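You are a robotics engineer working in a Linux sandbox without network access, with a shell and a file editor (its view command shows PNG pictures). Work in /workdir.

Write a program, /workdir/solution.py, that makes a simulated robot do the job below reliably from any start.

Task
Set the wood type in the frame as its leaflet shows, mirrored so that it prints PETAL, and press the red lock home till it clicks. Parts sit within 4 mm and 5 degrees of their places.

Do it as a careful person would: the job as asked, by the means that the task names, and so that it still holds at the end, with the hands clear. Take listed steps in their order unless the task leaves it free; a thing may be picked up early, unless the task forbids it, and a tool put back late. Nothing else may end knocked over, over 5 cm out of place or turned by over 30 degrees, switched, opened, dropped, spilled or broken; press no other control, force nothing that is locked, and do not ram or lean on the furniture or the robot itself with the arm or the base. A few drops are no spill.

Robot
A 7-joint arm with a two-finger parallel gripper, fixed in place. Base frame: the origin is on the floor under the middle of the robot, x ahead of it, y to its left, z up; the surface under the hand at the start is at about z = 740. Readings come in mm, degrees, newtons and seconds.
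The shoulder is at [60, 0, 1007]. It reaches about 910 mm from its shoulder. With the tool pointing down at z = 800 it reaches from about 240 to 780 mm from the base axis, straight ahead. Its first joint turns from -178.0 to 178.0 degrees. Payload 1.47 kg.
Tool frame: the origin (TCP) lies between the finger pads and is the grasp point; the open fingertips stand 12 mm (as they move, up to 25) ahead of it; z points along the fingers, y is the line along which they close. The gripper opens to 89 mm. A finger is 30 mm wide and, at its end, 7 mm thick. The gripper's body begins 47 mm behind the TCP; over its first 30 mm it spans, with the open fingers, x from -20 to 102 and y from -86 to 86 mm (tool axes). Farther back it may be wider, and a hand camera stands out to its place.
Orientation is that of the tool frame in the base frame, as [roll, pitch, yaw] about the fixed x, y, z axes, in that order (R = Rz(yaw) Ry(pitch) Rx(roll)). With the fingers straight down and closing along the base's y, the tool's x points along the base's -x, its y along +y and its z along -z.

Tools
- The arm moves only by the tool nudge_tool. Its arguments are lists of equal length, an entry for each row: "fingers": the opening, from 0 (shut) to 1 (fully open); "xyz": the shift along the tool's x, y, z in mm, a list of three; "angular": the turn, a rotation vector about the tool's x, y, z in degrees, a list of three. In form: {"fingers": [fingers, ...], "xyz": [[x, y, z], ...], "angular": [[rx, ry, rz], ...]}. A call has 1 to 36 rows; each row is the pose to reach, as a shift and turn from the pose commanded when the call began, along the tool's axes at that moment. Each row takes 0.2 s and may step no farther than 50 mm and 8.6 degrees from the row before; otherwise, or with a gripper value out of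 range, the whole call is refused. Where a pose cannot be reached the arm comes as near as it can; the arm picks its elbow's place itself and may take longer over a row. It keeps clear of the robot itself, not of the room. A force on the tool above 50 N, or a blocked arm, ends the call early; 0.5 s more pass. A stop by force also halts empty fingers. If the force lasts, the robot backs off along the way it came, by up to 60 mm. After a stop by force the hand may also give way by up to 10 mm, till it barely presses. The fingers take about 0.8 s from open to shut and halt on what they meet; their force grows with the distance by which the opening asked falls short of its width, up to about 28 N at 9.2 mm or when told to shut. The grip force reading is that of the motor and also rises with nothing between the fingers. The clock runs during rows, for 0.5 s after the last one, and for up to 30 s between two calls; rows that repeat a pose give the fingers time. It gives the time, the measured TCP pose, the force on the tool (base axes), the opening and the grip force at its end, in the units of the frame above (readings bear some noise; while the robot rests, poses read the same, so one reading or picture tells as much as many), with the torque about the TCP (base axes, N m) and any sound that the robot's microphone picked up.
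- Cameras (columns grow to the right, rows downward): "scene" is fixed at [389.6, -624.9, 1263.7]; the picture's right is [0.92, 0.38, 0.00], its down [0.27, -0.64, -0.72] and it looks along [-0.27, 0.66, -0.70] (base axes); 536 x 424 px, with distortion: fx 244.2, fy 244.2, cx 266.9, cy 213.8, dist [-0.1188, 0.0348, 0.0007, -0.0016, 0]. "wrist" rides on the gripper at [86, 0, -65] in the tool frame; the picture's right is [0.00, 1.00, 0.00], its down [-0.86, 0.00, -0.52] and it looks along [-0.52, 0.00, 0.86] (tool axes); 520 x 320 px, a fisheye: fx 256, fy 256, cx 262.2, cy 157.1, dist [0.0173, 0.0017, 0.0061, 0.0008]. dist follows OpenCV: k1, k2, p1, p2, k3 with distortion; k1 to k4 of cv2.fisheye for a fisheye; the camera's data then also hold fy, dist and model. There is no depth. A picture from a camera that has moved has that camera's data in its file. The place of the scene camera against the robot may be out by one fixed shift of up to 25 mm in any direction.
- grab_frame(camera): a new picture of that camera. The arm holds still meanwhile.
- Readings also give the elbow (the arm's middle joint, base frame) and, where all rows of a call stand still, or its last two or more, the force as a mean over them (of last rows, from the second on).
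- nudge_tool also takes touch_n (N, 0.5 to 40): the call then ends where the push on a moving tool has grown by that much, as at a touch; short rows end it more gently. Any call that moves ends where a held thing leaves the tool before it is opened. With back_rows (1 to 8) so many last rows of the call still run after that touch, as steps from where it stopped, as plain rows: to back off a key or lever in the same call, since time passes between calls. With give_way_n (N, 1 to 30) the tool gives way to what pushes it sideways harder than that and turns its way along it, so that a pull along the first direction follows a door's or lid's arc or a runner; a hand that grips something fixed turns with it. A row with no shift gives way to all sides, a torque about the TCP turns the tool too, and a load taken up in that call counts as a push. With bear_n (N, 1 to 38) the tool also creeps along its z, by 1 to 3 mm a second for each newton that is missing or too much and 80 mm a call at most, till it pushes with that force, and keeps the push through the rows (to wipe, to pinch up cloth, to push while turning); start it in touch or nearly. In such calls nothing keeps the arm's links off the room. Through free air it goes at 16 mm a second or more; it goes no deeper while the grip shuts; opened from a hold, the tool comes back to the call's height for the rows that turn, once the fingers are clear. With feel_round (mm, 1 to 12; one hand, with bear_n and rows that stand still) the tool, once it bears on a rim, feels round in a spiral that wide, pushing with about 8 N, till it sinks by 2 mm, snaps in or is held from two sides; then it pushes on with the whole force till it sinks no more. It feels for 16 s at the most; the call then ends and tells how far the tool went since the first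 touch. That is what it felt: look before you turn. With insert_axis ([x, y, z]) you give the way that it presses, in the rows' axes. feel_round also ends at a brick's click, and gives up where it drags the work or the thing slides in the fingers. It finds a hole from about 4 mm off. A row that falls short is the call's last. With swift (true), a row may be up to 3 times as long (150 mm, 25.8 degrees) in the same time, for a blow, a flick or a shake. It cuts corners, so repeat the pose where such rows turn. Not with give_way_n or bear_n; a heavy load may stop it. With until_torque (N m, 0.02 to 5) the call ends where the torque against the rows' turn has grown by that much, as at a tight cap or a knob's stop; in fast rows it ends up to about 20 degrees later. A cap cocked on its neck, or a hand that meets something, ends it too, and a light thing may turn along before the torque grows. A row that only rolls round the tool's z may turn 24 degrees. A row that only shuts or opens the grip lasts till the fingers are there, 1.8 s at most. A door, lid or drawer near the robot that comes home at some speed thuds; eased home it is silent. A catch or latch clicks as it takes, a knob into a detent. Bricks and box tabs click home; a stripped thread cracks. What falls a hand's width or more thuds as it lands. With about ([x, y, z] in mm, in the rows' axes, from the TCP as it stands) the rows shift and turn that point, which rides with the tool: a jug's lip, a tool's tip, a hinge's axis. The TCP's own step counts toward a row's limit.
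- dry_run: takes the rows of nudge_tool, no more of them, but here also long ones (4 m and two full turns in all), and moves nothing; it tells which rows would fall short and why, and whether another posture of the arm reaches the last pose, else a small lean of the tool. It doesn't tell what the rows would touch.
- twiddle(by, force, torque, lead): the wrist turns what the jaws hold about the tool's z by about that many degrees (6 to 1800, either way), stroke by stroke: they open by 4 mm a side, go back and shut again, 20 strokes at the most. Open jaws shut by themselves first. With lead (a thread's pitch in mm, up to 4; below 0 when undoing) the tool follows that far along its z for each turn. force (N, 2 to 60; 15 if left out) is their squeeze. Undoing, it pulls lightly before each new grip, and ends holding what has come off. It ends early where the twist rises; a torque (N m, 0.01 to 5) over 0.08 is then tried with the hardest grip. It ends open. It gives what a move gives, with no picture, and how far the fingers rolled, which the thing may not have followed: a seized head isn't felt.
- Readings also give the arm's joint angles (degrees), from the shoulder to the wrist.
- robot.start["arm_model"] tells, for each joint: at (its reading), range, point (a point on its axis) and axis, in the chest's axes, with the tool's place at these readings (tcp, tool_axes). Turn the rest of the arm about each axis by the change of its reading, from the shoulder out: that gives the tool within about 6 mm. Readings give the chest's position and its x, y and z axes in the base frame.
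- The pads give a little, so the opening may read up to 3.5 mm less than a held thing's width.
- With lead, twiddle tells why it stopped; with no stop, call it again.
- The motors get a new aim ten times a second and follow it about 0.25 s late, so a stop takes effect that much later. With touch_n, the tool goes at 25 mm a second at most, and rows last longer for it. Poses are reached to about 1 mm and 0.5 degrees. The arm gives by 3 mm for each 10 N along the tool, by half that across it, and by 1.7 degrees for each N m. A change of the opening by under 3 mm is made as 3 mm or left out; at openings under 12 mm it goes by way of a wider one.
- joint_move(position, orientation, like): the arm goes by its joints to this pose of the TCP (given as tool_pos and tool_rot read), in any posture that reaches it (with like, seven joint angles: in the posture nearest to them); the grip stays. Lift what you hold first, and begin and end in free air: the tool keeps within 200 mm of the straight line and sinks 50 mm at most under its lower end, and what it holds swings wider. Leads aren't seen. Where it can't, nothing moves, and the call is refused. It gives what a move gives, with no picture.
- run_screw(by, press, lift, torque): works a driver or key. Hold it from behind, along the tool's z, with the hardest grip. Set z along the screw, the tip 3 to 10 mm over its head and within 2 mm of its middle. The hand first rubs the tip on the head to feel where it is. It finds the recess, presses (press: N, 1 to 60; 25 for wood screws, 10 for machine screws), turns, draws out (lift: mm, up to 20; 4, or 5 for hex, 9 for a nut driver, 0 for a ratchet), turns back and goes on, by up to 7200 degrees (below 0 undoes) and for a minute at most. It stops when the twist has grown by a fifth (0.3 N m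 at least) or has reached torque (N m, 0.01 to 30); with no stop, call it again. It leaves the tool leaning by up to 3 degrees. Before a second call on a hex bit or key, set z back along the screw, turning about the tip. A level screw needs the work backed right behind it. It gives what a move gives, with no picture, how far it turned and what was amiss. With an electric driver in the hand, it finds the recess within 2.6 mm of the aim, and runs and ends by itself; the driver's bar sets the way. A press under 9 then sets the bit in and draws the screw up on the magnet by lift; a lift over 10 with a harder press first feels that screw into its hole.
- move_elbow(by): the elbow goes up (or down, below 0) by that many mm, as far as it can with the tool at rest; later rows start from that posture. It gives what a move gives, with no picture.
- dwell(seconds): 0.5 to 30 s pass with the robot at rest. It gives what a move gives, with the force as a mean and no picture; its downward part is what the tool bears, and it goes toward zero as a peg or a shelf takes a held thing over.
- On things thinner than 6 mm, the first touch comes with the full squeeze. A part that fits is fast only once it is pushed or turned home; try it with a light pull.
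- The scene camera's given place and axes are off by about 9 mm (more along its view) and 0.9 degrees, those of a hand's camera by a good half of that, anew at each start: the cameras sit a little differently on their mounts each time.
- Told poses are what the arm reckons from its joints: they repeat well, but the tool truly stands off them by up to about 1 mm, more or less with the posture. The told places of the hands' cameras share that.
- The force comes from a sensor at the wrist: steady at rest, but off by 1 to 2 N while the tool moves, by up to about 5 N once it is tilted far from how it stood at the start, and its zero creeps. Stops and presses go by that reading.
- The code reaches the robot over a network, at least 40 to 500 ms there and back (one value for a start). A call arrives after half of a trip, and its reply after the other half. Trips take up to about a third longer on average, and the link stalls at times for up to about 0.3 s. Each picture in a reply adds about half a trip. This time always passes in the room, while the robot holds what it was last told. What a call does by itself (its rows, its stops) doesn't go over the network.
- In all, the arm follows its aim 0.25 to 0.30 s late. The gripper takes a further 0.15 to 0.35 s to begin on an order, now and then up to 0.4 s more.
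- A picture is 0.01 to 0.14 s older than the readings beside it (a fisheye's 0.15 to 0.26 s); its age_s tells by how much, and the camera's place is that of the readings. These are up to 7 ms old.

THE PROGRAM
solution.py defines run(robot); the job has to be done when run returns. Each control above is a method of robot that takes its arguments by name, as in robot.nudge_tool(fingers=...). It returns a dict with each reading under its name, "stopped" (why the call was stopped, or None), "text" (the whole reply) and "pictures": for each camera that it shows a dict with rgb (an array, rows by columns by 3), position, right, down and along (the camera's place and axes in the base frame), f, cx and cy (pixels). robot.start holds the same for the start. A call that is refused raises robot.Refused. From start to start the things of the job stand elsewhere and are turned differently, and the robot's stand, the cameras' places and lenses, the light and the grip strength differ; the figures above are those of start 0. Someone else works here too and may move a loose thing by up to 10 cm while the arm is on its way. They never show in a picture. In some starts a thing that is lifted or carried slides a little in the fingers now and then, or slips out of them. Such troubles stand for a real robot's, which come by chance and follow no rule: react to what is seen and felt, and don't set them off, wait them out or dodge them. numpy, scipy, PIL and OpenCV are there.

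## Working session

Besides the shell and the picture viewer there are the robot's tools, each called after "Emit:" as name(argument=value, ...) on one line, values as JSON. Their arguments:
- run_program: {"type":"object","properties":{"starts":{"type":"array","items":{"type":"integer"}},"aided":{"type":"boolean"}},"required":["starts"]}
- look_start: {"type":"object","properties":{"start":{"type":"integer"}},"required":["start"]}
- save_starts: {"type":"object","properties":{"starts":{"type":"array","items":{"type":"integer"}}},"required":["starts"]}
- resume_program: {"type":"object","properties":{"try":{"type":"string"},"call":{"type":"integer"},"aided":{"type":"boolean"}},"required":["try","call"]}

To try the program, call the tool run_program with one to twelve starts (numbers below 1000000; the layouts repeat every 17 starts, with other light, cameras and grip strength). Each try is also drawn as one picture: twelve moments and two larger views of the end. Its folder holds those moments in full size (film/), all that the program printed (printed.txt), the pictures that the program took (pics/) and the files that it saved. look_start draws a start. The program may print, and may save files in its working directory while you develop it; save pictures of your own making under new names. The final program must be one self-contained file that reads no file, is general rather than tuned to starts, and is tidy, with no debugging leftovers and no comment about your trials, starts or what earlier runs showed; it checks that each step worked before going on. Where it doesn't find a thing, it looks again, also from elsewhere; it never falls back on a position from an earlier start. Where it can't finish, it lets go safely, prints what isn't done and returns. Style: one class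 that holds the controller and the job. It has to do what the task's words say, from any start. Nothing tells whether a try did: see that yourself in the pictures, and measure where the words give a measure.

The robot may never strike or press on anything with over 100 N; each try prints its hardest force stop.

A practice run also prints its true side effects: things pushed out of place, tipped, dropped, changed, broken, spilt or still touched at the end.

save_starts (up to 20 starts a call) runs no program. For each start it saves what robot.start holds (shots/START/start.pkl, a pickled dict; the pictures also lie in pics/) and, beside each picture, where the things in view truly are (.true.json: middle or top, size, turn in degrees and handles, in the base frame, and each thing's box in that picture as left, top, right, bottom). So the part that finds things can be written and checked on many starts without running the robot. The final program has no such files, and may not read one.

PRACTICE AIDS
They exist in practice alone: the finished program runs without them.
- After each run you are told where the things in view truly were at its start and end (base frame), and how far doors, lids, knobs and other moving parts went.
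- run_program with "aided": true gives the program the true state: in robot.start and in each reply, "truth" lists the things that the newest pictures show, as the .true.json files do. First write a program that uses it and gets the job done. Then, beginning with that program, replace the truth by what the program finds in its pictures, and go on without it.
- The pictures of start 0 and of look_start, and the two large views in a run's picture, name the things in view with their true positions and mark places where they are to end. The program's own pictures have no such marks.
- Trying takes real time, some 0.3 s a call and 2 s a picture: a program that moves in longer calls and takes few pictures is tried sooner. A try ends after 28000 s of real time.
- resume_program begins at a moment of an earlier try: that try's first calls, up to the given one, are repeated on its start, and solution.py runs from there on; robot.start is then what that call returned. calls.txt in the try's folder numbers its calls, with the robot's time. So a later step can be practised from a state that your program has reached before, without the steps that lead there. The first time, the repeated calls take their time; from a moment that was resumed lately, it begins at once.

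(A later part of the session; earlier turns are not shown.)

```bash
cd /workdir && cat src/a_geom.py
```

```text
"""Sets a line of wood type in its frame, mirrored so that it prints PETAL, and locks it.

The hand camera surveys the table and is calibrated on the frame. Each part is then found by
fitting a model of its edges to the pictures, brought upright and within reach if need be,
measured in the fingers, set into the frame and checked there.

Lengths are in mm and angles in degrees; poses are 4 x 4 matrices. A part's x runs along the
line from the fern to the lock, its y toward the top of the letters, and its z up.
"""
from itertools import islice, product
from types import SimpleNamespace

import cv2
import numpy as np
from scipy.spatial import cKDTree
from scipy.spatial.transform import Rotation

# The line as the leaflet shows it, from left to right: name and width.
LINE = (("fern", 30.0), ("L", 19.0), ("A", 27.0), ("T", 24.0), ("E", 20.0), ("P", 22.0),
        ("tulip", 26.0))
BLOCK_DEPTH, BLOCK_HEIGHT, INK_HEIGHT = 34.0, 23.3, 24.1
BAR_SIZE, LOCK_SIZE = (187.6, 14.0, 16.0), (18.0, 34.0, 22.0)
BUTTON_RADIUS, BUTTON_HEIGHT = 5.2, 1.2

# The frame, whose origin lies on the table under its middle.
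PLATE, WALLS, CHANNEL = (110.4, 44.5), (108.0, 38.0), (94.8, 25.1)
FLOOR, WALL_TOP = 10.0, 18.1
LOCK_MARK = (84.25, -7.5)
LINE_START, LINE_Y = -94.2, -7.2

BOARD_RIM = 9.0
LEAFLET_WIDTH, LEAFLET_LENGTH, LEAFLET_SLOPE = 420.0, 305.0, 60.0

# Mixes of the logarithms of red, green and blue.
BRIGHTNESS, YELLOWNESS = np.float32([1, 1, 1]) / 3, np.float32([0.5, 0.5, -1])
REDNESS, WARMTH = np.float32([1, -2, 1]), np.float32([1, -1, 0])
WOOD_TINT = np.float32([-0.5, 1.5, -1])

# Outlines of the printing faces. The ornaments are symmetric and given by their right halves.
FERN = ((0, 13.7), (0.6, 13.4), (1.1, 12.2), (1.4, 8.4), (1.8, 8), (5.2, 9.1), (6.5, 8.7),
        (6.4, 7.8), (5.2, 6.4), (2.8, 4.9), (0.9, 4.4), (0.7, 2.8), (1.3, 2.4), (2.9, 3.8),
        (5.7, 4.8), (8.1, 4.7), (7.5, 3.4), (5.4, 1.5), (3.2, 0.2), (0.7, -0.6), (0.9, -2.6),
        (4.3, -0.5), (7.9, 0.6), (9.4, 0.4), (9.2, -0.5), (6, -3.2), (3.9, -4.4), (0.7, -5.3),
        (0.9, -7.8), (4.5, -5.5), (7.7, -4), (9.3, -3.6), (10.9, -3.9), (10.7, -4.6),
        (7.7, -7.1), (4.7, -8.9), (0.7, -10.5), (0.6, -13.8))
TULIP = ((0, 13.9), (1.4, 13), (2.4, 11.6), (4.4, 12.6), (5.5, 12.5), (6.2, 11.8), (6.4, 10.2),
         (6.3, 8.6), (4.8, 4.8), (3.5, 2.9), (0.7, 0.1), (0.7, -5), (1.3, -8), (5.4, -4.1),
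         (7, -3), (8.7, -2.5), (9.2, -3.4), (7.9, -6.5), (5.3, -9.9), (2.9, -12.1), (0, -14.1))


# ---------------------------------------------------------------- geometry

def pose(shift=(0, 0, 0), turn=(0, 0, 0)):
    """The pose with this origin and this rotation vector."""
    T = np.eye(4)
    T[:3, :3] = cv2.Rodrigues(np.radians(np.array(turn, float)))[0]
    T[:3, 3] = shift
    return T


def inverse(T):
    return np.linalg.inv(T)


def apply(T, points):
    return np.asarray(points, float) @ T[:3, :3].T + T[:3, 3]


def turn_of(T):
    return Rotation.from_matrix(T[:3, :3]).as_rotvec(degrees=True)


def norm(v):
    return np.linalg.norm(v, axis=-1)


def heading(v):
    return np.degrees(np.arctan2(v[1], v[0]))


def wrap(angle):
    return (angle + 180) % 360 - 180


def placed(T, origin):
    T = T.copy()
    T[:3, 3] = origin
    return T


def raised(T, height):
    return pose((0, 0, height)) @ T


def facing(yaw, lean=0.0):
    """Fingers down, the camera looking along yaw; a negative lean lifts the camera."""
    return pose(turn=(0, 0, yaw)) @ pose(turn=(0, -lean, 0)) @ np.diag([-1.0, 1, -1, 1])


def yaw_of(tool):
    return heading(tool[:3, 1]) - 90


def up_axis(T):
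    """Which of a pose's axes stands nearest to vertical, and its sign."""
    axis = int(np.argmax(np.abs(T[2, :3])))
    return axis, np.sign(T[2, axis])


def tilt_of(T):
    return np.degrees(np.arccos(min(1.0, np.abs(T[2, :3]).max())))


def levelled(T):
    axis, sign = up_axis(T)
    about = np.cross(sign * T[:3, axis], (0, 0, 1))
    return placed(pose(turn=about / (norm(about) + 1e-12) * tilt_of(T)) @ T, T[:3, 3])


def upright(T):
    return up_axis(T) == (2, 1)


def blend(a, b, share):
    return placed(a @ pose(turn=share * turn_of(inverse(a) @ b)),
                  a[:3, 3] + share * (b[:3, 3] - a[:3, 3]))


def apart(a, b):
    """The distance and the angle between two poses."""
    return norm(b[:3, 3] - a[:3, 3]), norm(turn_of(inverse(a) @ b))


def box(low, high):
    """A box between two corners, as the pose of its middle and its half sizes."""
    low, high = np.array(low, float), np.array(high, float)
    return pose((low + high) / 2), np.abs(high - low) / 2


def box_distance(T, half, points):
    """Signed distances of points from a box."""
    q = np.abs((points - T[:3, 3]) @ T[:3, :3]) - half
    return norm(np.maximum(q, 0)) + np.minimum(q.max(-1), 0)


def lowest(boxes):
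    return min(T[2, 3] - np.abs(T[2, :3]) @ half for T, half in boxes)


def box_surface(T, half, spacing):
    axes = [np.linspace(-h, h, int(2 * h / spacing) + 2) for h in half]
    points = np.stack(np.meshgrid(*axes), -1).reshape(-1, 3)
    return apply(T, points[(np.abs(points) > half - 1e-6).any(1)])


def hidden(eye, points, boxes):
    """Which points have one of the boxes between them and the eye."""
    result = np.zeros(len(points), bool)
    for T, half in boxes:
        start = (points - T[:3, 3]) @ T[:3, :3]
        way = (eye - T[:3, 3]) @ T[:3, :3] - start + 1e-9
        a, b = (-half - start) / way, (half - start) / way
        enter, leave = np.minimum(a, b).max(1), np.maximum(a, b).min(1)
        result |= (leave > np.maximum(enter, 0)) & (enter < 1)
    return result


# ---------------------------------------------------------------- the hand

def finger_reach(opening):
    """How far the fingertips stand ahead of the TCP."""
    return np.interp(opening, (0, 13, 22, 34, 44, 53, 71, 89),
                     (24.3, 25.2, 25.2, 24.7, 23.6, 22.3, 18.3, 12.4))


def finger_boxes(opening):
    tip, gap = finger_reach(opening), opening / 2
    return [box((-15, side * gap, tip - back), (15, side * (gap + thick), tip - front))
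            for side in (-1, 1)
            for thick, back, front in ((7, 20, 0), (13, 45, 18), (32, 75, 40))]


def hand_boxes(opening):
    span = 42 + opening / 2
    return finger_boxes(opening) + [
        box((-22, -span, -77), (32, span, -47)), box((60, -22, -105), (104, 22, -50)),
        box((-58, -62, -150), (60, 62, -77)), box((-50, -50, -290), (50, 50, -150))]


def stances(part, T):
    """A part's four frames whose z points up, each with the part's half sizes along its axes."""
    for turn in Rotation.create_group("O").as_matrix().round():
        stance = np.eye(4)
        stance[:3, :3] = turn
        half = np.abs(turn.T) @ part.half
        if upright(T @ stance) and half[1] < 20:
            yield stance, half


def make_grip(stance, half, lean, along, up, corner=0.0):
    """Fingers closing along a stance's y, with a point of their tips at (along, 0, up)."""
    width = 2 * half[1]
    tool = stance @ pose((along, 0, up)) @ facing(0, lean) @ pose((-corner, 0, -finger_reach(width)))
    return SimpleNamespace(tool=tool, width=width, stance=stance, goal=None)


def setting_grips(part, T):
    """Shallow grips that clear the bar and the left neighbour once the part is in its slot."""
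    for stance, half in stances(part, T):
        if stance[2, 2] == 1 and stance[1, 1]:
            if part.name == "bar":
                yield make_grip(stance, half, 0, -20, 10.0 - half[2])
            else:
                yield make_grip(stance, half, 0, stance[0, 0] * (16.5 - half[0]), 17.0 - half[2])


def moving_grips(part, T):
    """Grips for carrying a part elsewhere, the handiest first."""
    options = []
    for stance, half in stances(part, T):
        offsets = (0, -25, 25, -50, 50, -75, 75) if half[0] > 50 else (0, -5, 5, -11, 11)
        for lean, along, depth in product((0, -15, 15, -30, -42), offsets, (11, 8, 5)):
            cost = abs(lean) / 5 + 12 * abs(along) / half[0] - depth
            options.append((cost, make_grip(stance, half, lean, along, half[2] - depth,
                                            np.clip(lean / 35, -1, 1) * 15)))
    return [grip for _, grip in sorted(options, key=lambda option: option[0])]


def rolling_grips(part, T):
    """Grips, each with the turn of the hand that tips the part's top face upward."""
    for stance, half in stances(part, T):
        if part.name == "bar":
            for side in (-60, 60):
                yield make_grip(stance, half, 0, 0, half[2] - 6), pose(turn=(side, 0, 0))
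        elif stance[2, 0] == -1 or stance[2, 2] == -1:
            up = max(8.5 - half[2], half[2] - 13)
            yield make_grip(stance, half, 25, min(0, half[0] - 15.8), up), pose(turn=(0, 90, 0))


# ---------------------------------------------------------------- models of the things
# An edge sample is a row of: point, direction, the normals of the two faces that meet there,
# the way from dark to bright (or zeros where that isn't known), and a weight.

UP = np.array([0.0, 0.0, 1.0])
HALF_TURNS = [pose(turn=turn) for turn in ((0, 0, 0), (0, 0, 180), (180, 0, 0), (0, 180, 0))]


def edge(a, b, face, other, spacing, bright=(0, 0, 0), weight=1.0):
    a, b = np.array(a, float), np.array(b, float)
    count = max(1, int(norm(b - a) / spacing))
    margin = min(0.5, max(0.5 / count, 1.2 / norm(b - a)))
    points = a + np.linspace(margin, 1 - margin, count)[:, None] * (b - a)
    rest = np.r_[(b - a) / norm(b - a), face, other, bright, weight]
    return np.c_[points, np.tile(rest, (count, 1))]


def box_edges(half, spacing, weight=1.0):
    rows = []
    for i, s, t in product(range(3), (-1, 1), (-1, 1)):
        along, u, v = np.roll(np.eye(3), i, axis=0)
        middle = (s * u + t * v) * half
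        rows.append(edge(middle - along * half, middle + along * half, s * u, t * v,
                         min(spacing, half @ along / 3), weight=weight))
    return np.vstack(rows)


def ring_edges(half, z, wall, bright, spacing=4.0, weight=1.0, middle=(0, 0)):
    """A level rectangle. The signs wall and bright point outward (1), inward (-1) or nowhere."""
    rows = []
    for i, side in product((0, 1), (-1, 1)):
        out, along = side * np.eye(3)[i], np.eye(3)[1 - i] * half[1 - i]
        centre = np.r_[middle, z] + out * half[i]
        rows.append(edge(centre - along, centre + along, UP, wall * out if wall else UP,
                         spacing if i else spacing / 2, bright * out, weight))
    return np.vstack(rows)


def relief_edges(loop, base, top, hole=False, dark=True):
    """A raised outline, seen at its base from outside and at its top from behind."""
    after, rows = np.roll(loop, -1, axis=0), []
    sense = np.sign(np.sum(loop * after[:, ::-1] * (1, -1))) * (-1 if hole else 1)
    for a, b in zip(np.array(loop), after):
        out = sense * np.cross(np.r_[b - a, 0], UP) / norm(b - a)
        for z, side in ((base, out), (top, -out)) if norm(b - a) > 1.25 else ():
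            rows.append(edge((*a, z), (*b, z), side + 0.15 * UP, side + 0.15 * UP, 1.2, out * dark))
    return np.vstack(rows)


def arc(middle, radius, start, end, count):
    angles = np.radians(np.linspace(start, end, count))
    return [(middle[0] + radius * np.cos(a), middle[1] + radius * np.sin(a)) for a in angles]


def glyph(name):
    """The outline of a block's printing face, followed by the outlines of its holes."""
    def both_halves(right):
        return list(right) + [(-x, y) for x, y in right[::-1] if x]

    return {
        "fern": [both_halves(FERN)],
        "tulip": [both_halves(TULIP)],
        "L": [[(3.1, 13), (6.9, 13), (6.9, -13), (-6.9, -13), (-6.9, -9.2), (3.1, -9.2)]],
        "A": [both_halves([(2.2, 13), (10.6, -13), (6.6, -13), (4.7, -7)]),
              both_halves([(0, 7.4), (3.5, -3.4)])],
        "T": [both_halves([(10, 13), (10, 9.2), (1.9, 9.2), (1.9, -13)])],
        "E": [[(-8, 13), (8, 13), (8, -13), (-8, -13), (-8, -9.2), (4.2, -9.2), (4.2, -1.9),
               (-5, -1.9), (-5, 1.9), (4.2, 1.9), (4.2, 9.2), (-8, 9.2)]],
        "P": [arc((0, 5.1), 7.9, 90, 270, 13) + [(4.1, -2.8), (4.1, -13), (7.9, -13), (7.9, 13)],
              arc((0, 5.1), 4.1, 90, 270, 9) + [(4.1, 1), (4.1, 9.2)]],
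    }[name]


def make_part(name, size, slot):
    """A loose part.

    Its slot is its place in the frame, its tint the mix of log colours in which it stands out,
    its flips the half turns that leave it looking the same, and its ink a picture of its face.
    """
    half = np.array(size) / 2
    part = SimpleNamespace(
        name=name, half=half, slot=pose((*slot, FLOOR + half[2])), pose=None, ink=None,
        boxes=[(np.eye(4), half)], cloud=box_surface(np.eye(4), half, 3.0), margin=1.0,
        edges=box_edges(half - 0.15, 3.0), hull=box_edges(half, 3.0),
        tint=REDNESS, flips=HALF_TURNS, is_set=False, spot=None)
    if name == "lock":
        button = arc((0, 0), BUTTON_RADIUS, 0, 330, 12)
        part.edges = np.vstack([part.edges, relief_edges(button, half[2], half[2] + BUTTON_HEIGHT, dark=False)])
        part.flips = HALF_TURNS[:2]
    elif name != "bar":
        outline, *holes = glyph(name)
        levels = half[2], INK_HEIGHT - half[2]
        part.edges = np.vstack([box_edges(half - 0.1, 2.0), relief_edges(outline, *levels)]
                               + [relief_edges(hole, *levels, hole=True) for hole in holes])
        ink = np.full((481, 481), 255, np.uint8)
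        cv2.fillPoly(ink, [np.round(np.array(loop) * 10 + 240).astype(np.int32)
                           for loop in (outline, *holes)], 0)
        part.ink = cv2.GaussianBlur(ink.astype(np.float32), (0, 0), 8)
        part.tint, part.flips = WOOD_TINT, HALF_TURNS[:1]
    return part


def make_parts():
    """The parts in the order in which the leaflet sets them."""
    parts = [make_part("bar", BAR_SIZE, (0, CHANNEL[1] - BAR_SIZE[1] / 2))]
    x = LINE_START
    for name, width in LINE:
        parts.append(make_part(name, (width, BLOCK_DEPTH, BLOCK_HEIGHT), (x + width / 2, LINE_Y)))
        x += width
    return parts + [make_part("lock", LOCK_SIZE, (LOCK_MARK[0], LINE_Y))]


def make_frame():
    (x, y), (cx, cy) = WALLS, CHANNEL
    walls = [box((-x, s * (cy + 0.8), FLOOR), (x, s * y, WALL_TOP)) for s in (-1, 1)]
    walls += [box((s * cx, -y, FLOOR), (s * x, y, WALL_TOP)) for s in (-1, 1)]
    boxes = walls + [box((-PLATE[0], -PLATE[1], 0), (*PLATE, FLOOR))]
    edges = np.vstack([
        ring_edges(PLATE, FLOOR - 0.5, 1, 0, weight=0.15), ring_edges(WALLS, WALL_TOP, 1, 1),
        ring_edges(WALLS, FLOOR, 0, 1), ring_edges((cx - 0.1, cy + 1), WALL_TOP, -1, -1),
        ring_edges((cx + 0.1, cy), FLOOR, 0, -1),
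        ring_edges((7, 14.5), FLOOR + 0.2, 0, 0, 3.0, middle=LOCK_MARK)])
    hull = np.vstack([box_edges(half, 5.0) + np.r_[T[:3, 3], np.zeros(13)] for T, half in boxes])
    return SimpleNamespace(name="frame", pose=None, boxes=boxes, edges=edges, hull=hull,
                           tint=-YELLOWNESS, margin=0.5,
                           cloud=np.vstack([box_surface(*b, 5.0) for b in boxes]))


def make_leaflet():
    """The leaning leaflet; its origin is the middle of its lower edge."""
    middle, half = box((-LEAFLET_WIDTH / 2, 0, -2), (LEAFLET_WIDTH / 2, LEAFLET_LENGTH, 0))
    sheet = (pose(turn=(LEAFLET_SLOPE, 0, 0)) @ middle, half)
    foot = box((-LEAFLET_WIDTH / 2, 0, 0), (LEAFLET_WIDTH / 2, 195, 4))
    return SimpleNamespace(name="leaflet", pose=None, boxes=[sheet, foot], margin=12.0,
                           cloud=box_surface(*sheet, 12.0))


def solids(thing, T, grow=0.0):
    return [(T @ middle, half + grow) for middle, half in thing.boxes]
```

```bash
cd /workdir && cat src/b_vision.py
```

```text
# ---------------------------------------------------------------- pictures

def camera_pose(picture):
    T = pose(picture["position"])
    T[:3, :3] = Rotation.from_matrix(
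        np.c_[picture["right"], picture["down"], picture["along"]]).as_matrix()
    return T


def tool_pose(reading):
    turn = Rotation.from_euler("xyz", reading["tool_rot"], degrees=True)
    return pose(reading["tool_pos"], turn.as_rotvec(degrees=True))


def make_view(picture, camera, tool, opening):
    image = np.asarray(picture["rgb"], np.float32)
    steps = norm(cv2.blur(image[:, 1:] - image[:, :-1], (1, 3)))
    return SimpleNamespace(
        image=image, camera=camera, tool=tool, grain=max(1.0, float(np.median(steps))),
        focus=np.array([picture["f"], picture.get("fy", picture["f"])]),
        centre=np.array([picture["cx"], picture["cy"]]), dist=np.array(picture["dist"]),
        fingers=[(tool @ T, half + 2.0) for T, half in finger_boxes(opening + 4.6)], glyphs=None)


def project(view, points):
    q = (points - view.camera[:3, 3]) @ view.camera[:3, :3]
    radius = np.hypot(q[..., 0], q[..., 1]) + 1e-9
    angle = np.arctan2(radius, q[..., 2])
    bent = angle * np.polyval(np.r_[view.dist[::-1], 1], angle ** 2)
    return q[..., :2] * (bent / radius)[..., None] * view.focus + view.centre


def visible(view, points, blockers=()):
    """Which points lie well inside the picture, hidden by neither fingers nor blockers."""
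    flat = points.reshape(-1, 3)
    uv = project(view, flat)
    rows, columns = view.image.shape[:2]
    seen = ((uv > 4) & (uv < (columns - 5, rows - 24))).all(1)
    seen &= norm((uv - view.centre) / view.focus) < 1.05
    seen[seen] = ~hidden(view.camera[:3, 3], flat[seen], view.fingers + list(blockers))
    return seen.reshape(points.shape[:-1])


def nearest_views(views, T, blockers=(), count=4):
    """The nearest views that show the origin of a pose."""
    showing = [view for view in views if visible(view, T[None, :3, 3], blockers)[0]]
    return sorted(showing, key=lambda view: apart(view.camera, T)[0])[:count]


def sample(image, uv):
    """The picture's colours at a two-dimensional array of places."""
    uv = uv.astype(np.float32)
    return cv2.remap(image, uv[..., 0], uv[..., 1], cv2.INTER_CUBIC,
                     borderMode=cv2.BORDER_REPLICATE)


def log_colours(view, points):
    return np.log(np.maximum(sample(view.image, project(view, points)), 0) + 8)


def grid(low, high, z, step):
    x, y = np.meshgrid(np.arange(low[0], high[0], step), np.arange(low[1], high[1], step))
    return np.dstack([x, y, np.full(x.shape, z)])


def mosaic(views, points, blockers=(), nearness=10):
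    """Log colours of a level grid, mostly from the nearest views, and where any view sees it."""
    total, weights = np.zeros(points.shape), np.zeros(points.shape[:2])
    for view in views:
        weight = (250 / norm(points - view.camera[:3, 3])) ** nearness
        weight *= visible(view, points, blockers)
        total += log_colours(view, points) * weight[..., None]
        weights += weight
    seen = weights > 0
    colours = total / (weights[..., None] + 1e-30)
    colours[~seen] = np.median(colours[seen], axis=0) if seen.any() else 0
    return colours.astype(np.float32), seen


def disc(diameter):
    return cv2.getStructuringElement(cv2.MORPH_ELLIPSE, (diameter, diameter))


def blurred(image, sigma):
    return cv2.GaussianBlur(image, (0, 0), sigma)


def correlation(a, b):
    a, b = a - a.mean(), b - b.mean()
    return float(a @ b / (norm(a) * norm(b) + 1e-9))


# ---------------------------------------------------------------- fitting edges

def edge_offsets(thing, T, view, blockers, radius, outline=False):
    """Seeks the visible edges of a thing within a radius (pixels) of where pose T puts them.

    Returns for each sample its point, how its offset changes as the point moves, the offset,
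    the sample's weight and how clear the edge is there.
    """
    eye, rows = view.camera[:3, 3], thing.hull if outline else thing.edges
    points = apply(T, rows[:, :3])
    along, face, other, bright = (rows[:, i:i + 3] @ T[:3, :3].T for i in (3, 6, 9, 12))
    sight = (eye - points) / norm(eye - points)[:, None]
    facing_1, facing_2 = (face * sight).sum(1), (other * sight).sum(1)
    keep = np.maximum(facing_1, facing_2) > 0.12
    keep[keep] = visible(view, points[keep], solids(thing, T, -0.5) + blockers)
    if outline:
        keep &= ~hidden(eye, points - 100 * sight, solids(thing, T, -0.3))
        bright = -face - other
    else:
        bright[(np.minimum(facing_1, facing_2) > 0) & ((face * other).sum(1) < 0.5)] = 0
    points, along, bright, weight = points[keep], along[keep], bright[keep], rows[keep, 15]
    if len(points) < 3:
        return points[:0], points[:0], weight[:0], weight[:0], weight[:0]

    uv = project(view, points)
    slopes = np.stack([(project(view, points + d) - uv) * 100 for d in np.eye(3) / 100], -1)
    tangent = np.einsum("nij,nj->ni", slopes, along)
    tangent /= norm(tangent)[:, None]
    normal = tangent[:, ::-1] * (-1, 1)
    gain = np.einsum("ni,nij->nj", normal, slopes)
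    sign = np.sign((gain * bright).sum(1))

    pairs = cKDTree(uv).query_pairs(5.0, output_type="ndarray")
    i, j = pairs.T
    apart = np.abs(((uv[i] - uv[j]) * normal[i]).sum(1))
    crowded = (np.abs((normal[i] * normal[j]).sum(1)) > 0.95) & (apart > 0.8) & (apart < 2.4)
    weight[pairs[crowded].ravel()] *= 0.25

    steps = np.arange(-radius - 1, radius + 1.01, 0.5)
    line = uv[:, None] + steps[:, None] * normal[:, None]
    profile = sum(sample(view.image, line + k * tangent[:, None]) for k in (-1, 0, 1)) / 3
    change = profile[:, 2:] - profile[:, :-2]
    strength = norm(change) * (change.sum(2) * sign[:, None] >= 0)
    left, middle, right = strength[:, :-2], strength[:, 1:-1], strength[:, 2:]
    merit = ((middle > left) & (middle >= right)) * np.minimum(middle, 25)
    merit = merit * np.exp(-(steps[2:-2] / radius) ** 2)
    best = np.arange(len(uv)), merit.argmax(1)
    bend = np.minimum(left[best] - 2 * middle[best] + right[best], -1e-6)
    offset = steps[2:-2][best[1]] + np.clip(0.25 * (left[best] - right[best]) / bend, -0.5, 0.5)
    clear = (merit[best] > 0) * np.clip(middle[best] / (view.grain * 2 + 3) - 0.5, 0, 1)
    return points, gain, offset, weight, clear


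def altered(view, **changes):
    return SimpleNamespace(**{**vars(view), **changes})


def fit(thing, guess, views, sigma, blockers=(), radius=5, axes=np.eye(3), mount=False,
        outline=False):
    """Fits a thing's edges to the views; sigma is the doubt about the guess, along the axes.

    Returns the pose, the share of the visible edges that were found in place, and the weight
    of those found. With mount, the camera's place on the hand is fitted too, and is returned
    as a correction. With outline, only the rim of the thing's patch of tint is fitted, which
    is coarser but is found from farther off.
    """
    if outline:
        views = [altered(view, image=blurred(np.log(view.image + 8) @ thing.tint, 1.2)[..., None]
                         * np.float32([120] * 3), grain=0.0) for view in views]
    stiffness = np.diag(1 / np.r_[sigma, [5.0] * 3 + [0.7] * 3 if mount else [1e-4] * 6] ** 2)
    x, degree = np.zeros(12), np.pi / 180

    def state():
        turned = pose(turn=axes @ x[3:6]) @ guess
        return placed(turned, guess[:3, 3] + axes @ x[:3]), pose(x[6:9], x[9:])

    for reach in [r for r in (20, 16, 12, 10, 8, 6, 5, 4, 3, 3) if r <= radius] + [2, 2, 1.5]:
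        T, correction = state()
        matrix, vector, found, shown = stiffness.copy(), -stiffness @ x, 0.0, 1e-6
        for view in views:
            view = altered(view, camera=view.camera @ correction)
            points, gain, offset, weight, clear = edge_offsets(
                thing, T, view, list(blockers), reach, outline)
            eye, camera_axes = view.camera[:3, 3], view.camera[:3, :3]
            jacobian = np.c_[gain @ axes, np.cross(points - T[:3, 3], gain) @ axes * degree,
                             -gain @ camera_axes,
                             -np.cross(points - eye, gain) @ camera_axes * degree]
            trust = 2.0 * weight * clear / (1 + (offset / (0.25 * reach)) ** 2)
            matrix += jacobian.T @ (jacobian * trust[:, None])
            vector += jacobian.T @ (trust * offset)
            found += (weight * clear * (np.abs(offset) < 0.8)).sum()
            shown += weight.sum()
        x += np.linalg.solve(matrix, vector)
    T, correction = state()
    return SimpleNamespace(pose=T, share=found / shown, found=found, correction=correction,
                           evidence=found - 0.5 * (shown - found))


# ---------------------------------------------------------------- recognising things

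def match_pattern(channels, points, step, pattern, size, angles, count=3):
    """The best places of a level pattern in a mosaic, as (score, pose).

    pattern(x, y) gives what each channel should show, and where that counts.
    """
    offsets = np.arange(-(size // step), size // step + 1) * step
    x, y = np.meshgrid(offsets, offsets)
    pad = len(offsets) // 2
    padded = [cv2.copyMakeBorder(c - np.median(c), *[pad] * 4, cv2.BORDER_CONSTANT)
              for c in channels]
    best, best_angle = np.full(points.shape[:2], -1.0), np.zeros(points.shape[:2])
    for angle in angles:
        c, s = np.cos(np.radians(angle)), np.sin(np.radians(angle))
        shapes, mask = pattern(c * x + s * y, c * y - s * x)
        window, score = np.float32(mask / mask.sum()), 0
        for image, shape in zip(padded, shapes):
            shape = (shape - shape[mask].mean()) / shape[mask].std() * window
            mean, square, both = (cv2.matchTemplate(a, np.float32(b), cv2.TM_CCORR) for a, b
                                  in ((image, window), (image ** 2, window), (image, shape)))
            score = score + both / np.sqrt(np.maximum(square - mean ** 2, 0) + 0.04 ** 2)
        score = score / len(channels)
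        best_angle[score > best] = angle
        best = np.maximum(best, score)
    results = []
    for _ in range(count):
        at = np.unravel_index(best.argmax(), best.shape)
        results.append((best[at], pose(points[at], (0, 0, best_angle[at]))))
        best[norm(points - points[at]) < 25] = -1
    return results


def within(x, y, half):
    return (np.abs(x) < half[0]) & (np.abs(y) < half[1])


def frame_pattern(x, y):
    walls = within(x, y, WALLS) & ~within(x, y, CHANNEL)
    return (-1.0 * walls, -1.0 * within(x, y, PLATE)), within(x, y, np.add(PLATE, 16))


def leaflet_pattern(x, y):
    half = LEAFLET_WIDTH / 2
    sheet = (y > 0) & (np.abs(x) < half)
    ends = within(np.abs(x) - half, y - 15, (45, 15))
    return (-1.0 * sheet,), within(x, y, (half, 14)) | ends


def bar_pattern(x, y):
    half = np.array(BAR_SIZE[:2]) / 2 + (0, 2)
    return (1.0 * within(x, y, half),) * 2, within(x, y, half + 12)


def glyph_bank(blocks, step=1.25, size=16):
    """Templates of the blocks' faces at all turns, for find_glyphs."""
    x, y = np.meshgrid(*[np.arange(-size, size + 1) * step] * 2)
    labels, shapes, masks = [], [], []
    for block, angle in product(blocks, np.arange(0, 360, 7.5)):
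        c, s = np.cos(np.radians(angle)), np.sin(np.radians(angle))
        u, v = c * x + s * y, c * y - s * x
        mask = within(u, v, block.half - 1).ravel()
        shape = sample(block.ink, np.dstack([u, v]) * 10 + 240).ravel()
        shape = (shape - shape[mask].mean()) / shape[mask].std()
        labels.append((block.name, angle))
        masks.append(mask / mask.sum())
        shapes.append(shape * masks[-1])
    return SimpleNamespace(step=step, size=size, labels=labels,
                           shapes=np.float32(shapes).T, masks=np.float32(masks).T)


def find_glyphs(view, bank, z, blockers):
    """The printing faces that a view shows at about height z, as (score, name, face pose)."""
    eye, size = view.camera[:3, 3], bank.size
    span = min(330.0, 2.0 * (eye[2] - z))
    points = grid(eye - span, eye + span, z, bank.step)
    light = log_colours(view, points)[..., :2].mean(2)
    inked = blurred(cv2.morphologyEx(blurred(light, 0.7), cv2.MORPH_BLACKHAT, disc(15)), 5)
    likely = (inked > 0.07) & (inked > 0.55 * cv2.dilate(inked, disc(15)))
    likely &= norm(points[..., :2] - eye[:2]) < span - (size + 1) * bank.step
    likely[likely] = visible(view, points[likely], blockers)
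    rows, columns = np.nonzero(likely)
    windows = np.lib.stride_tricks.sliding_window_view(np.exp(light - 5), (2 * size + 1,) * 2)
    patches = windows[rows - size, columns - size].reshape(len(rows), len(bank.masks))
    mean = patches @ bank.masks
    spread = np.maximum(patches ** 2 @ bank.masks - mean ** 2, 0) + (0.06 * mean) ** 2
    scores = patches @ bank.shapes / np.sqrt(spread)
    best, places, found = scores.max(1), points[rows, columns], []
    while len(best) and best.max() > 0.6:
        i = best.argmax()
        name, angle = bank.labels[scores[i].argmax()]
        found.append((float(best[i]), name, pose(places[i], (0, 0, angle))))
        best[norm(places - places[i]) < 15] = 0
    return found


def ink_match(block, T, views, blockers):
    """How well the best view shows a block's glyph where pose T puts it; None if none faces it."""
    face = grid(1.2 - block.half, block.half - 1.2, INK_HEIGHT - block.half[2], 0.5)
    expected, points, matches = sample(block.ink, face[..., :2] * 10 + 240), apply(T, face), []
    for view in views:
        sight, seen = view.camera[:3, 3] - points.mean((0, 1)), visible(view, points, blockers)
        if sight @ T[:3, 2] > 0.25 * norm(sight) and seen.mean() > 0.5:
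            light = np.exp(log_colours(view, points)[..., :2].mean(2))
            matches.append(correlation(light[seen], expected[seen]))
    return max(matches, default=None)


def find_patches(views, tint, low, high, table, blockers, count=8):
    """The middles of block-sized patches of a tint, as (strength, point), the clearest first."""
    layers = []
    for height in (9, 16, 23, 32, 43):
        points = grid(low, high, table + height, 2.5)
        value = blurred(mosaic(views, points, blockers, 3)[0] @ tint, 1)
        layers.append((blurred(cv2.morphologyEx(value, cv2.MORPH_TOPHAT, disc(19)), 2.5), points))
    strength, points = (np.array(layer) for layer in zip(*layers))
    found = []
    for _ in range(count):
        at = np.unravel_index(strength.argmax(), strength.shape)
        found.append((float(strength[at]), points[at]))
        strength[norm((points - points[at])[..., :2]) < 26] = 0
    return found


def box_poses(part, middle, views):
    """The poses, level and tilted, in which a part about a point best fills its patch of tint."""
    probes = 0.9 * part.half * [p for p in product((-1, 0, 1), repeat=3) if np.abs(p).sum() > 1]
    tints = [(view, blurred(np.log(view.image + 8) @ part.tint, 2.5))
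             for view in nearest_views(views, pose(middle))]
    tilts = [pose(turn=apply(pose(turn=(0, 0, way)), (tilt, 0, 0)))
             for tilt in (18, 36) for way in range(0, 360, 45)]
    poses = []
    for side, leans in product(((0, 0, 0), (90, 0, 0), (0, 90, 0)), ([np.eye(4)], tilts)):
        options = [pose(middle, (0, 0, yaw)) @ lean @ pose(turn=side)
                   for yaw in np.arange(0, 180, 10) for lean in leans]
        points = np.array([apply(T, probes) for T in options])
        filled = sum(sample(tint, project(view, points)).mean(1) for view, tint in tints)
        poses.append(options[np.argmax(filled)])
    return poses
```

```bash
cd /workdir && sed -n 1,400p src/c_job.py
```

```text
# ---------------------------------------------------------------- the controller

OPEN = 88.0
TRAVEL_HEIGHT, VIEW_HEIGHT, SURVEY_HEIGHT = 48.0, 90.0, 175.0
APPROACH = pose((0, 0, -26))
AREA = ((230, -640), (920, 640))
BEARINGS = (45, 135, 225, 315)
# Rings of views round the shoulder: radius, the camera's bearing and the azimuths.
SURVEY = ((380, 270, (32, 6, -20, -46, -72)), (610, 90, (-37, -20, -3, 14, 31, 48)))
SECOND_SURVEY = ((610, 270, (54, 37, 20, 3, -14, -31)), (380, 90, (-40, -14, 12, 38, 64)))


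class TypeSetter:
    """Drives the arm, keeps track of where things are, and does the job."""

    def __init__(self, robot):
        start = robot.start
        self.robot, self.reading, self.aim = robot, start, tool_pose(start)
        self.arm = {key: np.array(value) for key, value in start["arm_model"].items()}
        self.chest = pose(start["chest position"])
        self.shoulder = apply(self.chest, self.arm["point"][0])
        self.mount = inverse(self.aim) @ camera_pose(start["pictures"]["wrist"])
        self.correction, self.table = np.eye(4), 740.0
        self.opening, self.held, self.grip = OPEN, None, None
        self.parts, self.frame, self.leaflet = make_parts(), make_frame(), make_leaflet()
        self.clutter = SimpleNamespace(pose=None, boxes=[], cloud=None, margin=5.0)
        self.bank = glyph_bank([part for part in self.parts if part.ink is not None])
        self.spots, self.clicked = [], False

    # ------------------------------------------------------------ what the arm can reach

    def forward(self, joints):
        """The tool's pose at these joint angles, and each joint's point and axis."""
        T, points, axes = self.chest, [], []
        for point, axis, turn in zip(self.arm["point"], self.arm["axis"], joints - self.arm["at"]):
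            points.append(apply(T, point))
            axes.append(T[:3, :3] @ axis)
            joint = pose(turn=axis * turn)
            T = T @ placed(joint, point - apply(joint, point))
        tool = pose(self.arm["tcp"])
        tool[:3, :3] = self.arm["tool_axes"].T
        return T @ tool, np.array(points), np.array(axes)

    def azimuth(self, point):
        return heading(point - self.shoulder)

    def joints_for(self, tool):
        """The elbow-up posture that reaches a pose with room to spare, or None."""
        azimuth = self.azimuth(tool[:3, 3])
        joints = np.array([azimuth, 20, 0, 90, 0, 70, wrap(azimuth - yaw_of(tool) + 180)])
        for _ in range(25):
            T, points, axes = self.forward(joints)
            twist = cv2.Rodrigues(tool[:3, :3] @ T[:3, :3].T)[0].ravel()
            error = np.r_[tool[:3, 3] - T[:3, 3], 200 * twist]
            if norm(error) < 1:
                joints[6] = wrap(joints[6])
                low, high = self.arm["range"].T
                inside = (joints > low + 7).all() and (joints < high - 7).all()
                return joints if inside and 42 < joints[3] < 160 and joints[5] > 15 else None
            slopes = np.vstack([np.cross(axes, T[:3, 3] - points).T, 200 * axes.T])
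            slopes[:, 2] = 0
            change = slopes.T @ np.linalg.solve(slopes @ slopes.T + 100 * np.eye(6), error)
            joints += np.clip(np.degrees(change), -20, 20)
        return None

    def things(self, *skip):
        """The things whose places are known, but for those to skip and the one in the hand."""
        return [thing for thing in (*self.parts, self.frame, self.leaflet, self.clutter)
                if thing.pose is not None
                and not any(thing is other for other in (*skip, self.held))]

    def blockers(self, *skip):
        return [solid for thing in self.things(*skip) for solid in solids(thing, thing.pose)]

    def hand(self, tool, opening=None):
        """The boxes that the hand fills at a pose: empty at an opening, or else as it is now."""
        if opening is None and self.held:
            load = solids(self.held, tool @ inverse(self.grip.tool))
            return self.hand(tool, self.grip.width) + load
        return [(tool @ T, half) for T, half in hand_boxes(opening or self.opening)]

    def clearance(self, boxes, things):
        """How far some boxes keep from the things, beyond the things' margins."""
        room = 50.0
        for thing in things:
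            cloud = apply(thing.pose, thing.cloud)
            low, high = cloud.min(0), cloud.max(0)
            for T, half in boxes:
                if norm(np.clip(T[:3, 3], low, high) - T[:3, 3]) < norm(half) + 30:
                    room = min(room, box_distance(T, half, cloud).min() - thing.margin)
        return room

    def lifted(self, tool):
        return raised(tool, max(0.0, self.table + TRAVEL_HEIGHT - lowest(self.hand(tool))))

    # ------------------------------------------------------------ moving

    def note(self, reading, goal):
        """Takes in a reply. Returns whether the tool got to its goal undisturbed."""
        self.reading, tool = reading, tool_pose(reading)
        distance, angle = apart(tool, goal)
        arrived = not reading["stopped"] and distance < 4 and angle < 2
        self.aim = blend(goal, tool, 0.3) if arrived else tool
        self.clicked |= "click" in reading["text"]
        if not arrived: dbg("  stop", (reading["stopped"] or "short")[:45], round(distance, 1), round(angle, 1), reading["contact_force"], reading["gripper_width"])  #DBG
        if self.held and reading["gripper_width"] < self.grip.width - 5:
            dbg("LOST", self.held.name, tool[:3, 3], reading["text"].split("chest axes")[-1].split("\n")[1:])  #DBG
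            self.held.pose, self.held.spot = tool @ inverse(self.grip.tool), None
            self.held.pose[2, 3] = self.table + self.held.half[2]
            self.held = None
            return False
        return arrived

    def send(self, path, **options):
        rows = [inverse(self.aim) @ T for T in path]
        fingers = float(np.clip((self.opening + 1.1) / 90, 0, 1)) if self.opening else 0.0
        return self.note(self.robot.nudge_tool(
            fingers=[fingers] * len(rows), xyz=[T[:3, 3].tolist() for T in rows],
            angular=[turn_of(T).tolist() for T in rows], **options), path[-1])

    def move(self, *goals, step=38.0, **options):
        """Goes through the goals in straight lines and comes to rest. False if it was stopped."""
        path = []
        for start, goal in zip((self.aim, *goals), goals):
            distance, angle = apart(start, goal)
            count = int(max(distance / step, angle / 7.8)) + 1
            path += [blend(start, goal, (i + 1) / count) for i in range(count)]
        path += path[-1:] * 2
        while path:
            count = 1
            while count < min(36, len(path)) and apart(self.aim, path[count])[1] < 165:
                count += 1
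            if not self.send(path[:count], **options):
                return False
            path = path[count:]
        return True

    def creep(self, *goals, step=2.0):
        """Moves slowly, and stops at a touch."""
        return self.move(*goals, step=step, touch_n=4.0)

    def set_opening(self, opening):
        self.opening = opening
        return self.send([self.aim] * 3)

    def reset_posture(self, tool):
        angles = Rotation.from_matrix(tool[:3, :3]).as_euler("xyz", degrees=True)
        return self.note(self.robot.joint_move(position=tool[:3, 3].tolist(), orientation=angles.tolist(),
                                               like=self.joints_for(tool).tolist()), tool)

    def sweep(self, start, goal):
        """The poses on a way by the joints from one pose to another, at travelling height."""
        first, last = self.joints_for(start), self.joints_for(goal)
        if last is None:
            return None
        if first is None:
            first = np.array(self.reading["joint angles"])
        fine = [self.forward(first + share * (last - first))[0] for share in np.linspace(0, 1, 120)]
        heights = np.linspace(start[2, 3], goal[2, 3], len(fine))
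        path = [start]
        for T, height in zip(fine, heights):
            T[2, 3] = height
            distance, angle = apart(path[-1], self.lifted(T))
            if distance > 29 or angle > 5.8:
                path.append(self.lifted(T))
        return path[1:] + [goal]

    def drawn_in(self, tool):
        """A pose nearer to the robot and higher, from which the hand can turn freely."""
        azimuth = self.azimuth(tool[:3, 3])
        bearing = np.clip((yaw_of(tool) - azimuth) % 360, 25, 335)
        return self.polar(min(470, norm((tool[:3, 3] - self.shoulder)[:2])), azimuth, bearing, 160)

    def polar(self, radius, azimuth, bearing, height):
        x, y, _ = self.shoulder + apply(pose(turn=(0, 0, azimuth)), (radius, 0, 0))
        return placed(facing(azimuth + bearing), (x, y, self.table + height))

    def travel(self, goal):
        """Rises, and goes round the tall things to a pose, or above it if it lies low."""
        start, goal = self.lifted(self.aim), self.lifted(goal)
        tall = [thing for thing in (self.leaflet, self.clutter) if thing.pose is not None]
        near, far, routes = self.drawn_in(start), self.drawn_in(goal), []
        for stops in ((), (near,), (far,), (near, far)):
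            legs = [self.sweep(a, b) for a, b in zip((start, *stops), (*stops, goal))]
            if all(legs):
                path = [T for leg in legs for T in leg]
                routes.append((min(self.clearance(self.hand(T), tall) for T in path), path))
                if routes[-1][0] > 0:
                    break
        room, path = max(routes, key=lambda route: route[0], default=(-np.inf, None))
        if room <= 0: dbg("  route room", room)  #DBG
        if room < -8:
            return False
        if self.move(start, *path):
            return True
        if not self.reading["stopped"] and abs(self.reading["joint angles"][2]) > 10:
            safe = self.drawn_in(self.aim)
            return self.move(raised(self.aim, 30)) and self.reset_posture(safe) and self.travel(goal)
        return False

    # ------------------------------------------------------------ looking

    def look(self):
        picture = self.robot.grab_frame(camera="wrist")["pictures"]["wrist"]
        camera = camera_pose(picture)
        return make_view(picture, camera @ self.correction, camera @ inverse(self.mount),
                         self.reading["gripper_width"])

    def viewpoint(self, point, bearing, lean=0.0):
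        """A free pose from which the camera shows a point, or None."""
        radius, azimuth = norm((point - self.shoulder)[:2]), self.azimuth(point)
        sheet = solids(self.leaflet, self.leaflet.pose, 5.0)
        for rise, back in product((0, 70), (0, 40, -50, 80, 120, 160)):
            tool = self.polar(radius - back, azimuth, bearing, VIEW_HEIGHT + rise)
            tool = self.lifted(tool @ pose(turn=(0, -lean, 0)))
            camera = tool @ self.mount
            x, y, z = apply(inverse(camera), point)
            if (abs(x) < 1.2 * z and -0.55 * z < y < 0.4 * z
                    and not hidden(camera[:3, 3], point[None], sheet)[0]
                    and self.clearance(self.hand(tool), self.things()) > 3
                    and self.joints_for(tool) is not None):
                return tool
        return None

    def look_around(self, point):
        """Yields views of a point from one side after the other."""
        self.opening = self.opening if self.held else OPEN
        tools = [self.viewpoint(point, bearing) for bearing in BEARINGS]
        if sum(tool is not None for tool in tools) < 3:
            tools += [self.viewpoint(point, bearing) for bearing in (90, 270, 20, 340)]
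        tools = [tool for tool in tools if tool is not None]
        while tools:
            roll = self.reading["joint angles"][6]
            tools.sort(key=lambda tool: abs(self.joints_for(tool)[6] - roll))
            if self.travel(tools.pop(0)):
                yield self.look()

    def survey(self, rings):
        self.opening = self.opening if self.held else OPEN
        return [self.look() for radius, bearing, azimuths in rings for azimuth in azimuths
                if self.travel(self.polar(radius, azimuth, bearing, SURVEY_HEIGHT))]

    # ------------------------------------------------------------ finding the fixed things

    def find_leaflet(self, views):
        points = grid((300, -560), (980, 560), self.table + 2, 4)
        channels = [mosaic(views, points)[0] @ YELLOWNESS]
        score, T = match_pattern(channels, points, 4, leaflet_pattern, 260, range(-130, -49, 2))[0]
        self.leaflet.pose = T
        dbg("leaflet", round(score, 2), T)  #DBG
        return score > 0.6

    def find_frame(self, views):
        """Seeks the frame anywhere in the views; its red mark tells its ends apart."""
        points = grid(*AREA, self.table + 15, 4)
        sheet = solids(self.leaflet, self.leaflet.pose)
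        colours = mosaic(views, points, sheet)[0]
        score, T = match_pattern([colours @ BRIGHTNESS, colours @ YELLOWNESS], points, 4,
                                 frame_pattern, 144, range(0, 180, 5))[0]
        dbg("frame", round(score, 2), T)  #DBG
        if score < 0.4:
            return False
        mark = grid(np.subtract(LOCK_MARK, 10), np.add(LOCK_MARK, 10), -3, 2)
        T = max((T, T @ HALF_TURNS[1]),
                key=lambda T: (mosaic(views, apply(T, mark), sheet)[0] @ REDNESS).mean())
        T[2, 3] = self.table
        views = nearest_views(views, raised(T, 20), sheet)
        self.place_frame(fit(self.frame, T, views, (10, 10, 0.5, 0.1, 0.1, 5), sheet, 12, outline=True).pose)
        return True

    def place_frame(self, T):
        """Notes the frame's pose; the parts in it go along."""
        for part in self.parts:
            if part.is_set:
                part.pose = T @ inverse(self.frame.pose) @ part.pose
        self.frame.pose = T

    def track_frame(self, views, doubt=4.0):
        """Refines the frame's pose. False if it isn't where it was."""
        guess = levelled(placed(self.frame.pose, (*self.frame.pose[:2, 3], self.table)))
        blockers = self.blockers(self.frame)
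        if self.held:
            blockers += solids(self.held, views[-1].tool @ inverse(self.grip.tool), 1.5)
        sigma = (doubt, doubt, 0.4, 0.1, 0.1, doubt / 2)
        rough = fit(self.frame, guess, views, sigma, blockers, 3 * doubt, outline=True).pose
        result = max((fit(self.frame, T, views, sigma, blockers, 3) for T in (guess, rough)),
                     key=lambda result: result.share)
        dbg("  track", round(result.share, 2), round(result.found), inverse(guess) @ result.pose)  #DBG
        if result.share < 0.5 or result.found < 25:
            return False
        self.place_frame(result.pose)
        return True

    def locate_frame(self):
        """Finds the frame again, near its last place or else anywhere."""
        for attempt in range(3):
            views = list(islice(self.look_around(raised(self.frame.pose, 15)[:3, 3]), 2))
            if self.track_frame(views) or self.find_frame(views) and self.track_frame(views):
                return
            self.find_frame(self.survey(SECOND_SURVEY if attempt else SURVEY))
        raise RuntimeError("the frame can't be found")

    def feel_floor(self, frame):
        """Touches the frame's floor with the shut fingers. Returns the floor's height, or None."""
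        self.opening = 0.0
        middle = frame[:3, 3] + FLOOR * UP
        tool = placed(facing(self.azimuth(middle) + 300), middle + finger_reach(0) * UP)
        height = None
        if self.travel(tool) and self.creep(raised(tool, 6), step=5.0):
            if not self.creep(raised(tool, -5), step=1.0):
                self.move(raised(self.aim, -1.8))
                height = self.reading["tool_pos"][2] - finger_reach(0)
                dbg("floor", height, self.reading["contact_force"])  #DBG
        self.move(raised(tool, 30))
        return height

    def calibrate(self):
        """Fits the camera's place on the hand, and the table's height, to views of the frame."""
        middle, views = raised(self.frame.pose, 15)[:3, 3], []
        self.opening, self.correction = OPEN, np.eye(4)
        for bearing, lean in ((35, 0), (90, -35), (145, 0), (215, 0), (270, -35), (325, 0)):
            tool = self.viewpoint(middle, bearing, lean)
            if tool is not None and self.travel(tool):
                views.append(self.look())
        if len(views) < 4 or not self.find_frame(views):
            return False
        blockers, T = self.blockers(self.frame), self.frame.pose
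        result = fit(self.frame, T, views, (10, 10, 5, 0.2, 0.2, 3), blockers, 20, mount=True, outline=True)
        dbg("rough", len(views), round(result.share, 2), result.pose, result.correction)  #DBG
        if result.share < 0.45 or norm(result.pose[:2, 3] - middle[:2]) > 30:
            return False
        floor = self.feel_floor(result.pose)
        if floor is None:
            return False
        self.table = floor - FLOOR
        result.pose[2, 3] = self.table
        for radius, outline in ((8, True), (3, False)):
            self.correction = self.correction @ result.correction
            views = [altered(view, camera=view.camera @ result.correction) for view in views]
            result = fit(self.frame, result.pose, views, (5, 5, 0.01, 0.2, 0.2, 2), blockers, radius,
                         mount=True, outline=outline)
        self.correction, self.frame.pose = self.correction @ result.correction, result.pose
        dbg("calib", round(result.share, 2), result.pose, self.correction)  #DBG
        return result.share > 0.55

    def map_table(self, views):
        """Notes cloth that lies about as an obstacle, and spots of bare table to work on."""
        points = grid(*AREA, self.table + 10, 5)
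        known = solids(self.leaflet, self.leaflet.pose, 15) + solids(self.frame, self.frame.pose, 8)
        colours, seen = mosaic(views, points, known)
        warmth, red, light = (blurred(colours @ mix, 0.8) - np.median(colours[seen] @ mix)
                              for mix in (WARMTH, REDNESS, BRIGHTNESS))

        cloth = np.uint8(seen & (warmth < -0.13) & (red < 0.03) & (light < 0.1))
        cloth = cv2.morphologyEx(cloth, cv2.MORPH_OPEN, disc(5))
        inside = 5 * cv2.distanceTransform(cloth | np.uint8(~seen), cv2.DIST_L2, 3)
        if cloth.any():
            tops = points + np.minimum(15 + 1.3 * inside, 105)[..., None] * UP
            self.clutter.pose, self.clutter.cloud = np.eye(4), tops[cloth > 0][::2]

        plain = seen & (np.abs(warmth) < 0.11) & (np.abs(red) < 0.13)
        plain &= cv2.morphologyEx(light, cv2.MORPH_GRADIENT, disc(3)) < 0.2
        regions = cv2.connectedComponents(cv2.erode(np.uint8(plain), disc(3)), connectivity=4)[1]
        bare = regions == np.bincount(regions[regions > 0], minlength=2).argmax()
        room = 5 * cv2.distanceTransform(np.uint8(bare), cv2.DIST_L2, 3)
        radius = norm((points - self.shoulder)[..., :2])
        merit = np.minimum(room, 90) - 0.06 * norm(points - self.frame.pose[:3, 3])
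        merit[(room < 40) | (radius < 340) | (radius > 620)] = -np.inf
        self.spots = []
        while len(self.spots) < 14 and np.isfinite(merit.max()):
            at = np.unravel_index(merit.argmax(), merit.shape)
            self.spots.append(points[at] - 10 * UP)
            merit[norm(points - points[at]) < 60] = -np.inf
        self.bare = cKDTree(points[~bare][:, :2])
        dbg_map(self, colours, bare, cloth, points)  #DBG

    # ------------------------------------------------------------ finding the parts

    def guesses(self, part, views, area, thorough):
        """Poses at which the views hint that a part may lie."""
        fixed = solids(self.leaflet, self.leaflet.pose, 5.0)
        guesses = [] if part.pose is None else [part.pose]
        if part.name == "bar":
            points = grid(*area, self.table + 16, 3)
            colours = mosaic(views, points, fixed)[0]
            for _, T in match_pattern([colours @ REDNESS, colours @ WARMTH], points, 3,
                                      bar_pattern, 111, range(0, 180, 3)):
                guesses += [raised(T, dz) @ pose(turn=(roll, 0, 0))
                            for dz in (-8, -2, 6) for roll in (0, 90)]
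            return guesses
        if part.ink is not None:
            for view in views:
                if view.glyphs is None:
                    view.glyphs = find_glyphs(view, self.bank, self.table + 28, fixed)
            hits = [(score, view.camera[:3, 3], T) for view in views
                    for score, name, T in view.glyphs if name == part.name]
            for _, eye, T in sorted(hits, key=lambda hit: -hit[0])[:3]:
                sight = (eye - T[:3, 3]) / (eye[2] - T[2, 3])
                guesses += [pose(rise * sight + (part.half[2] - INK_HEIGHT) * UP) @ T
                            for rise in ((-4, 2, 8, 14, 21, 28) if thorough else (-2, 5))]
```

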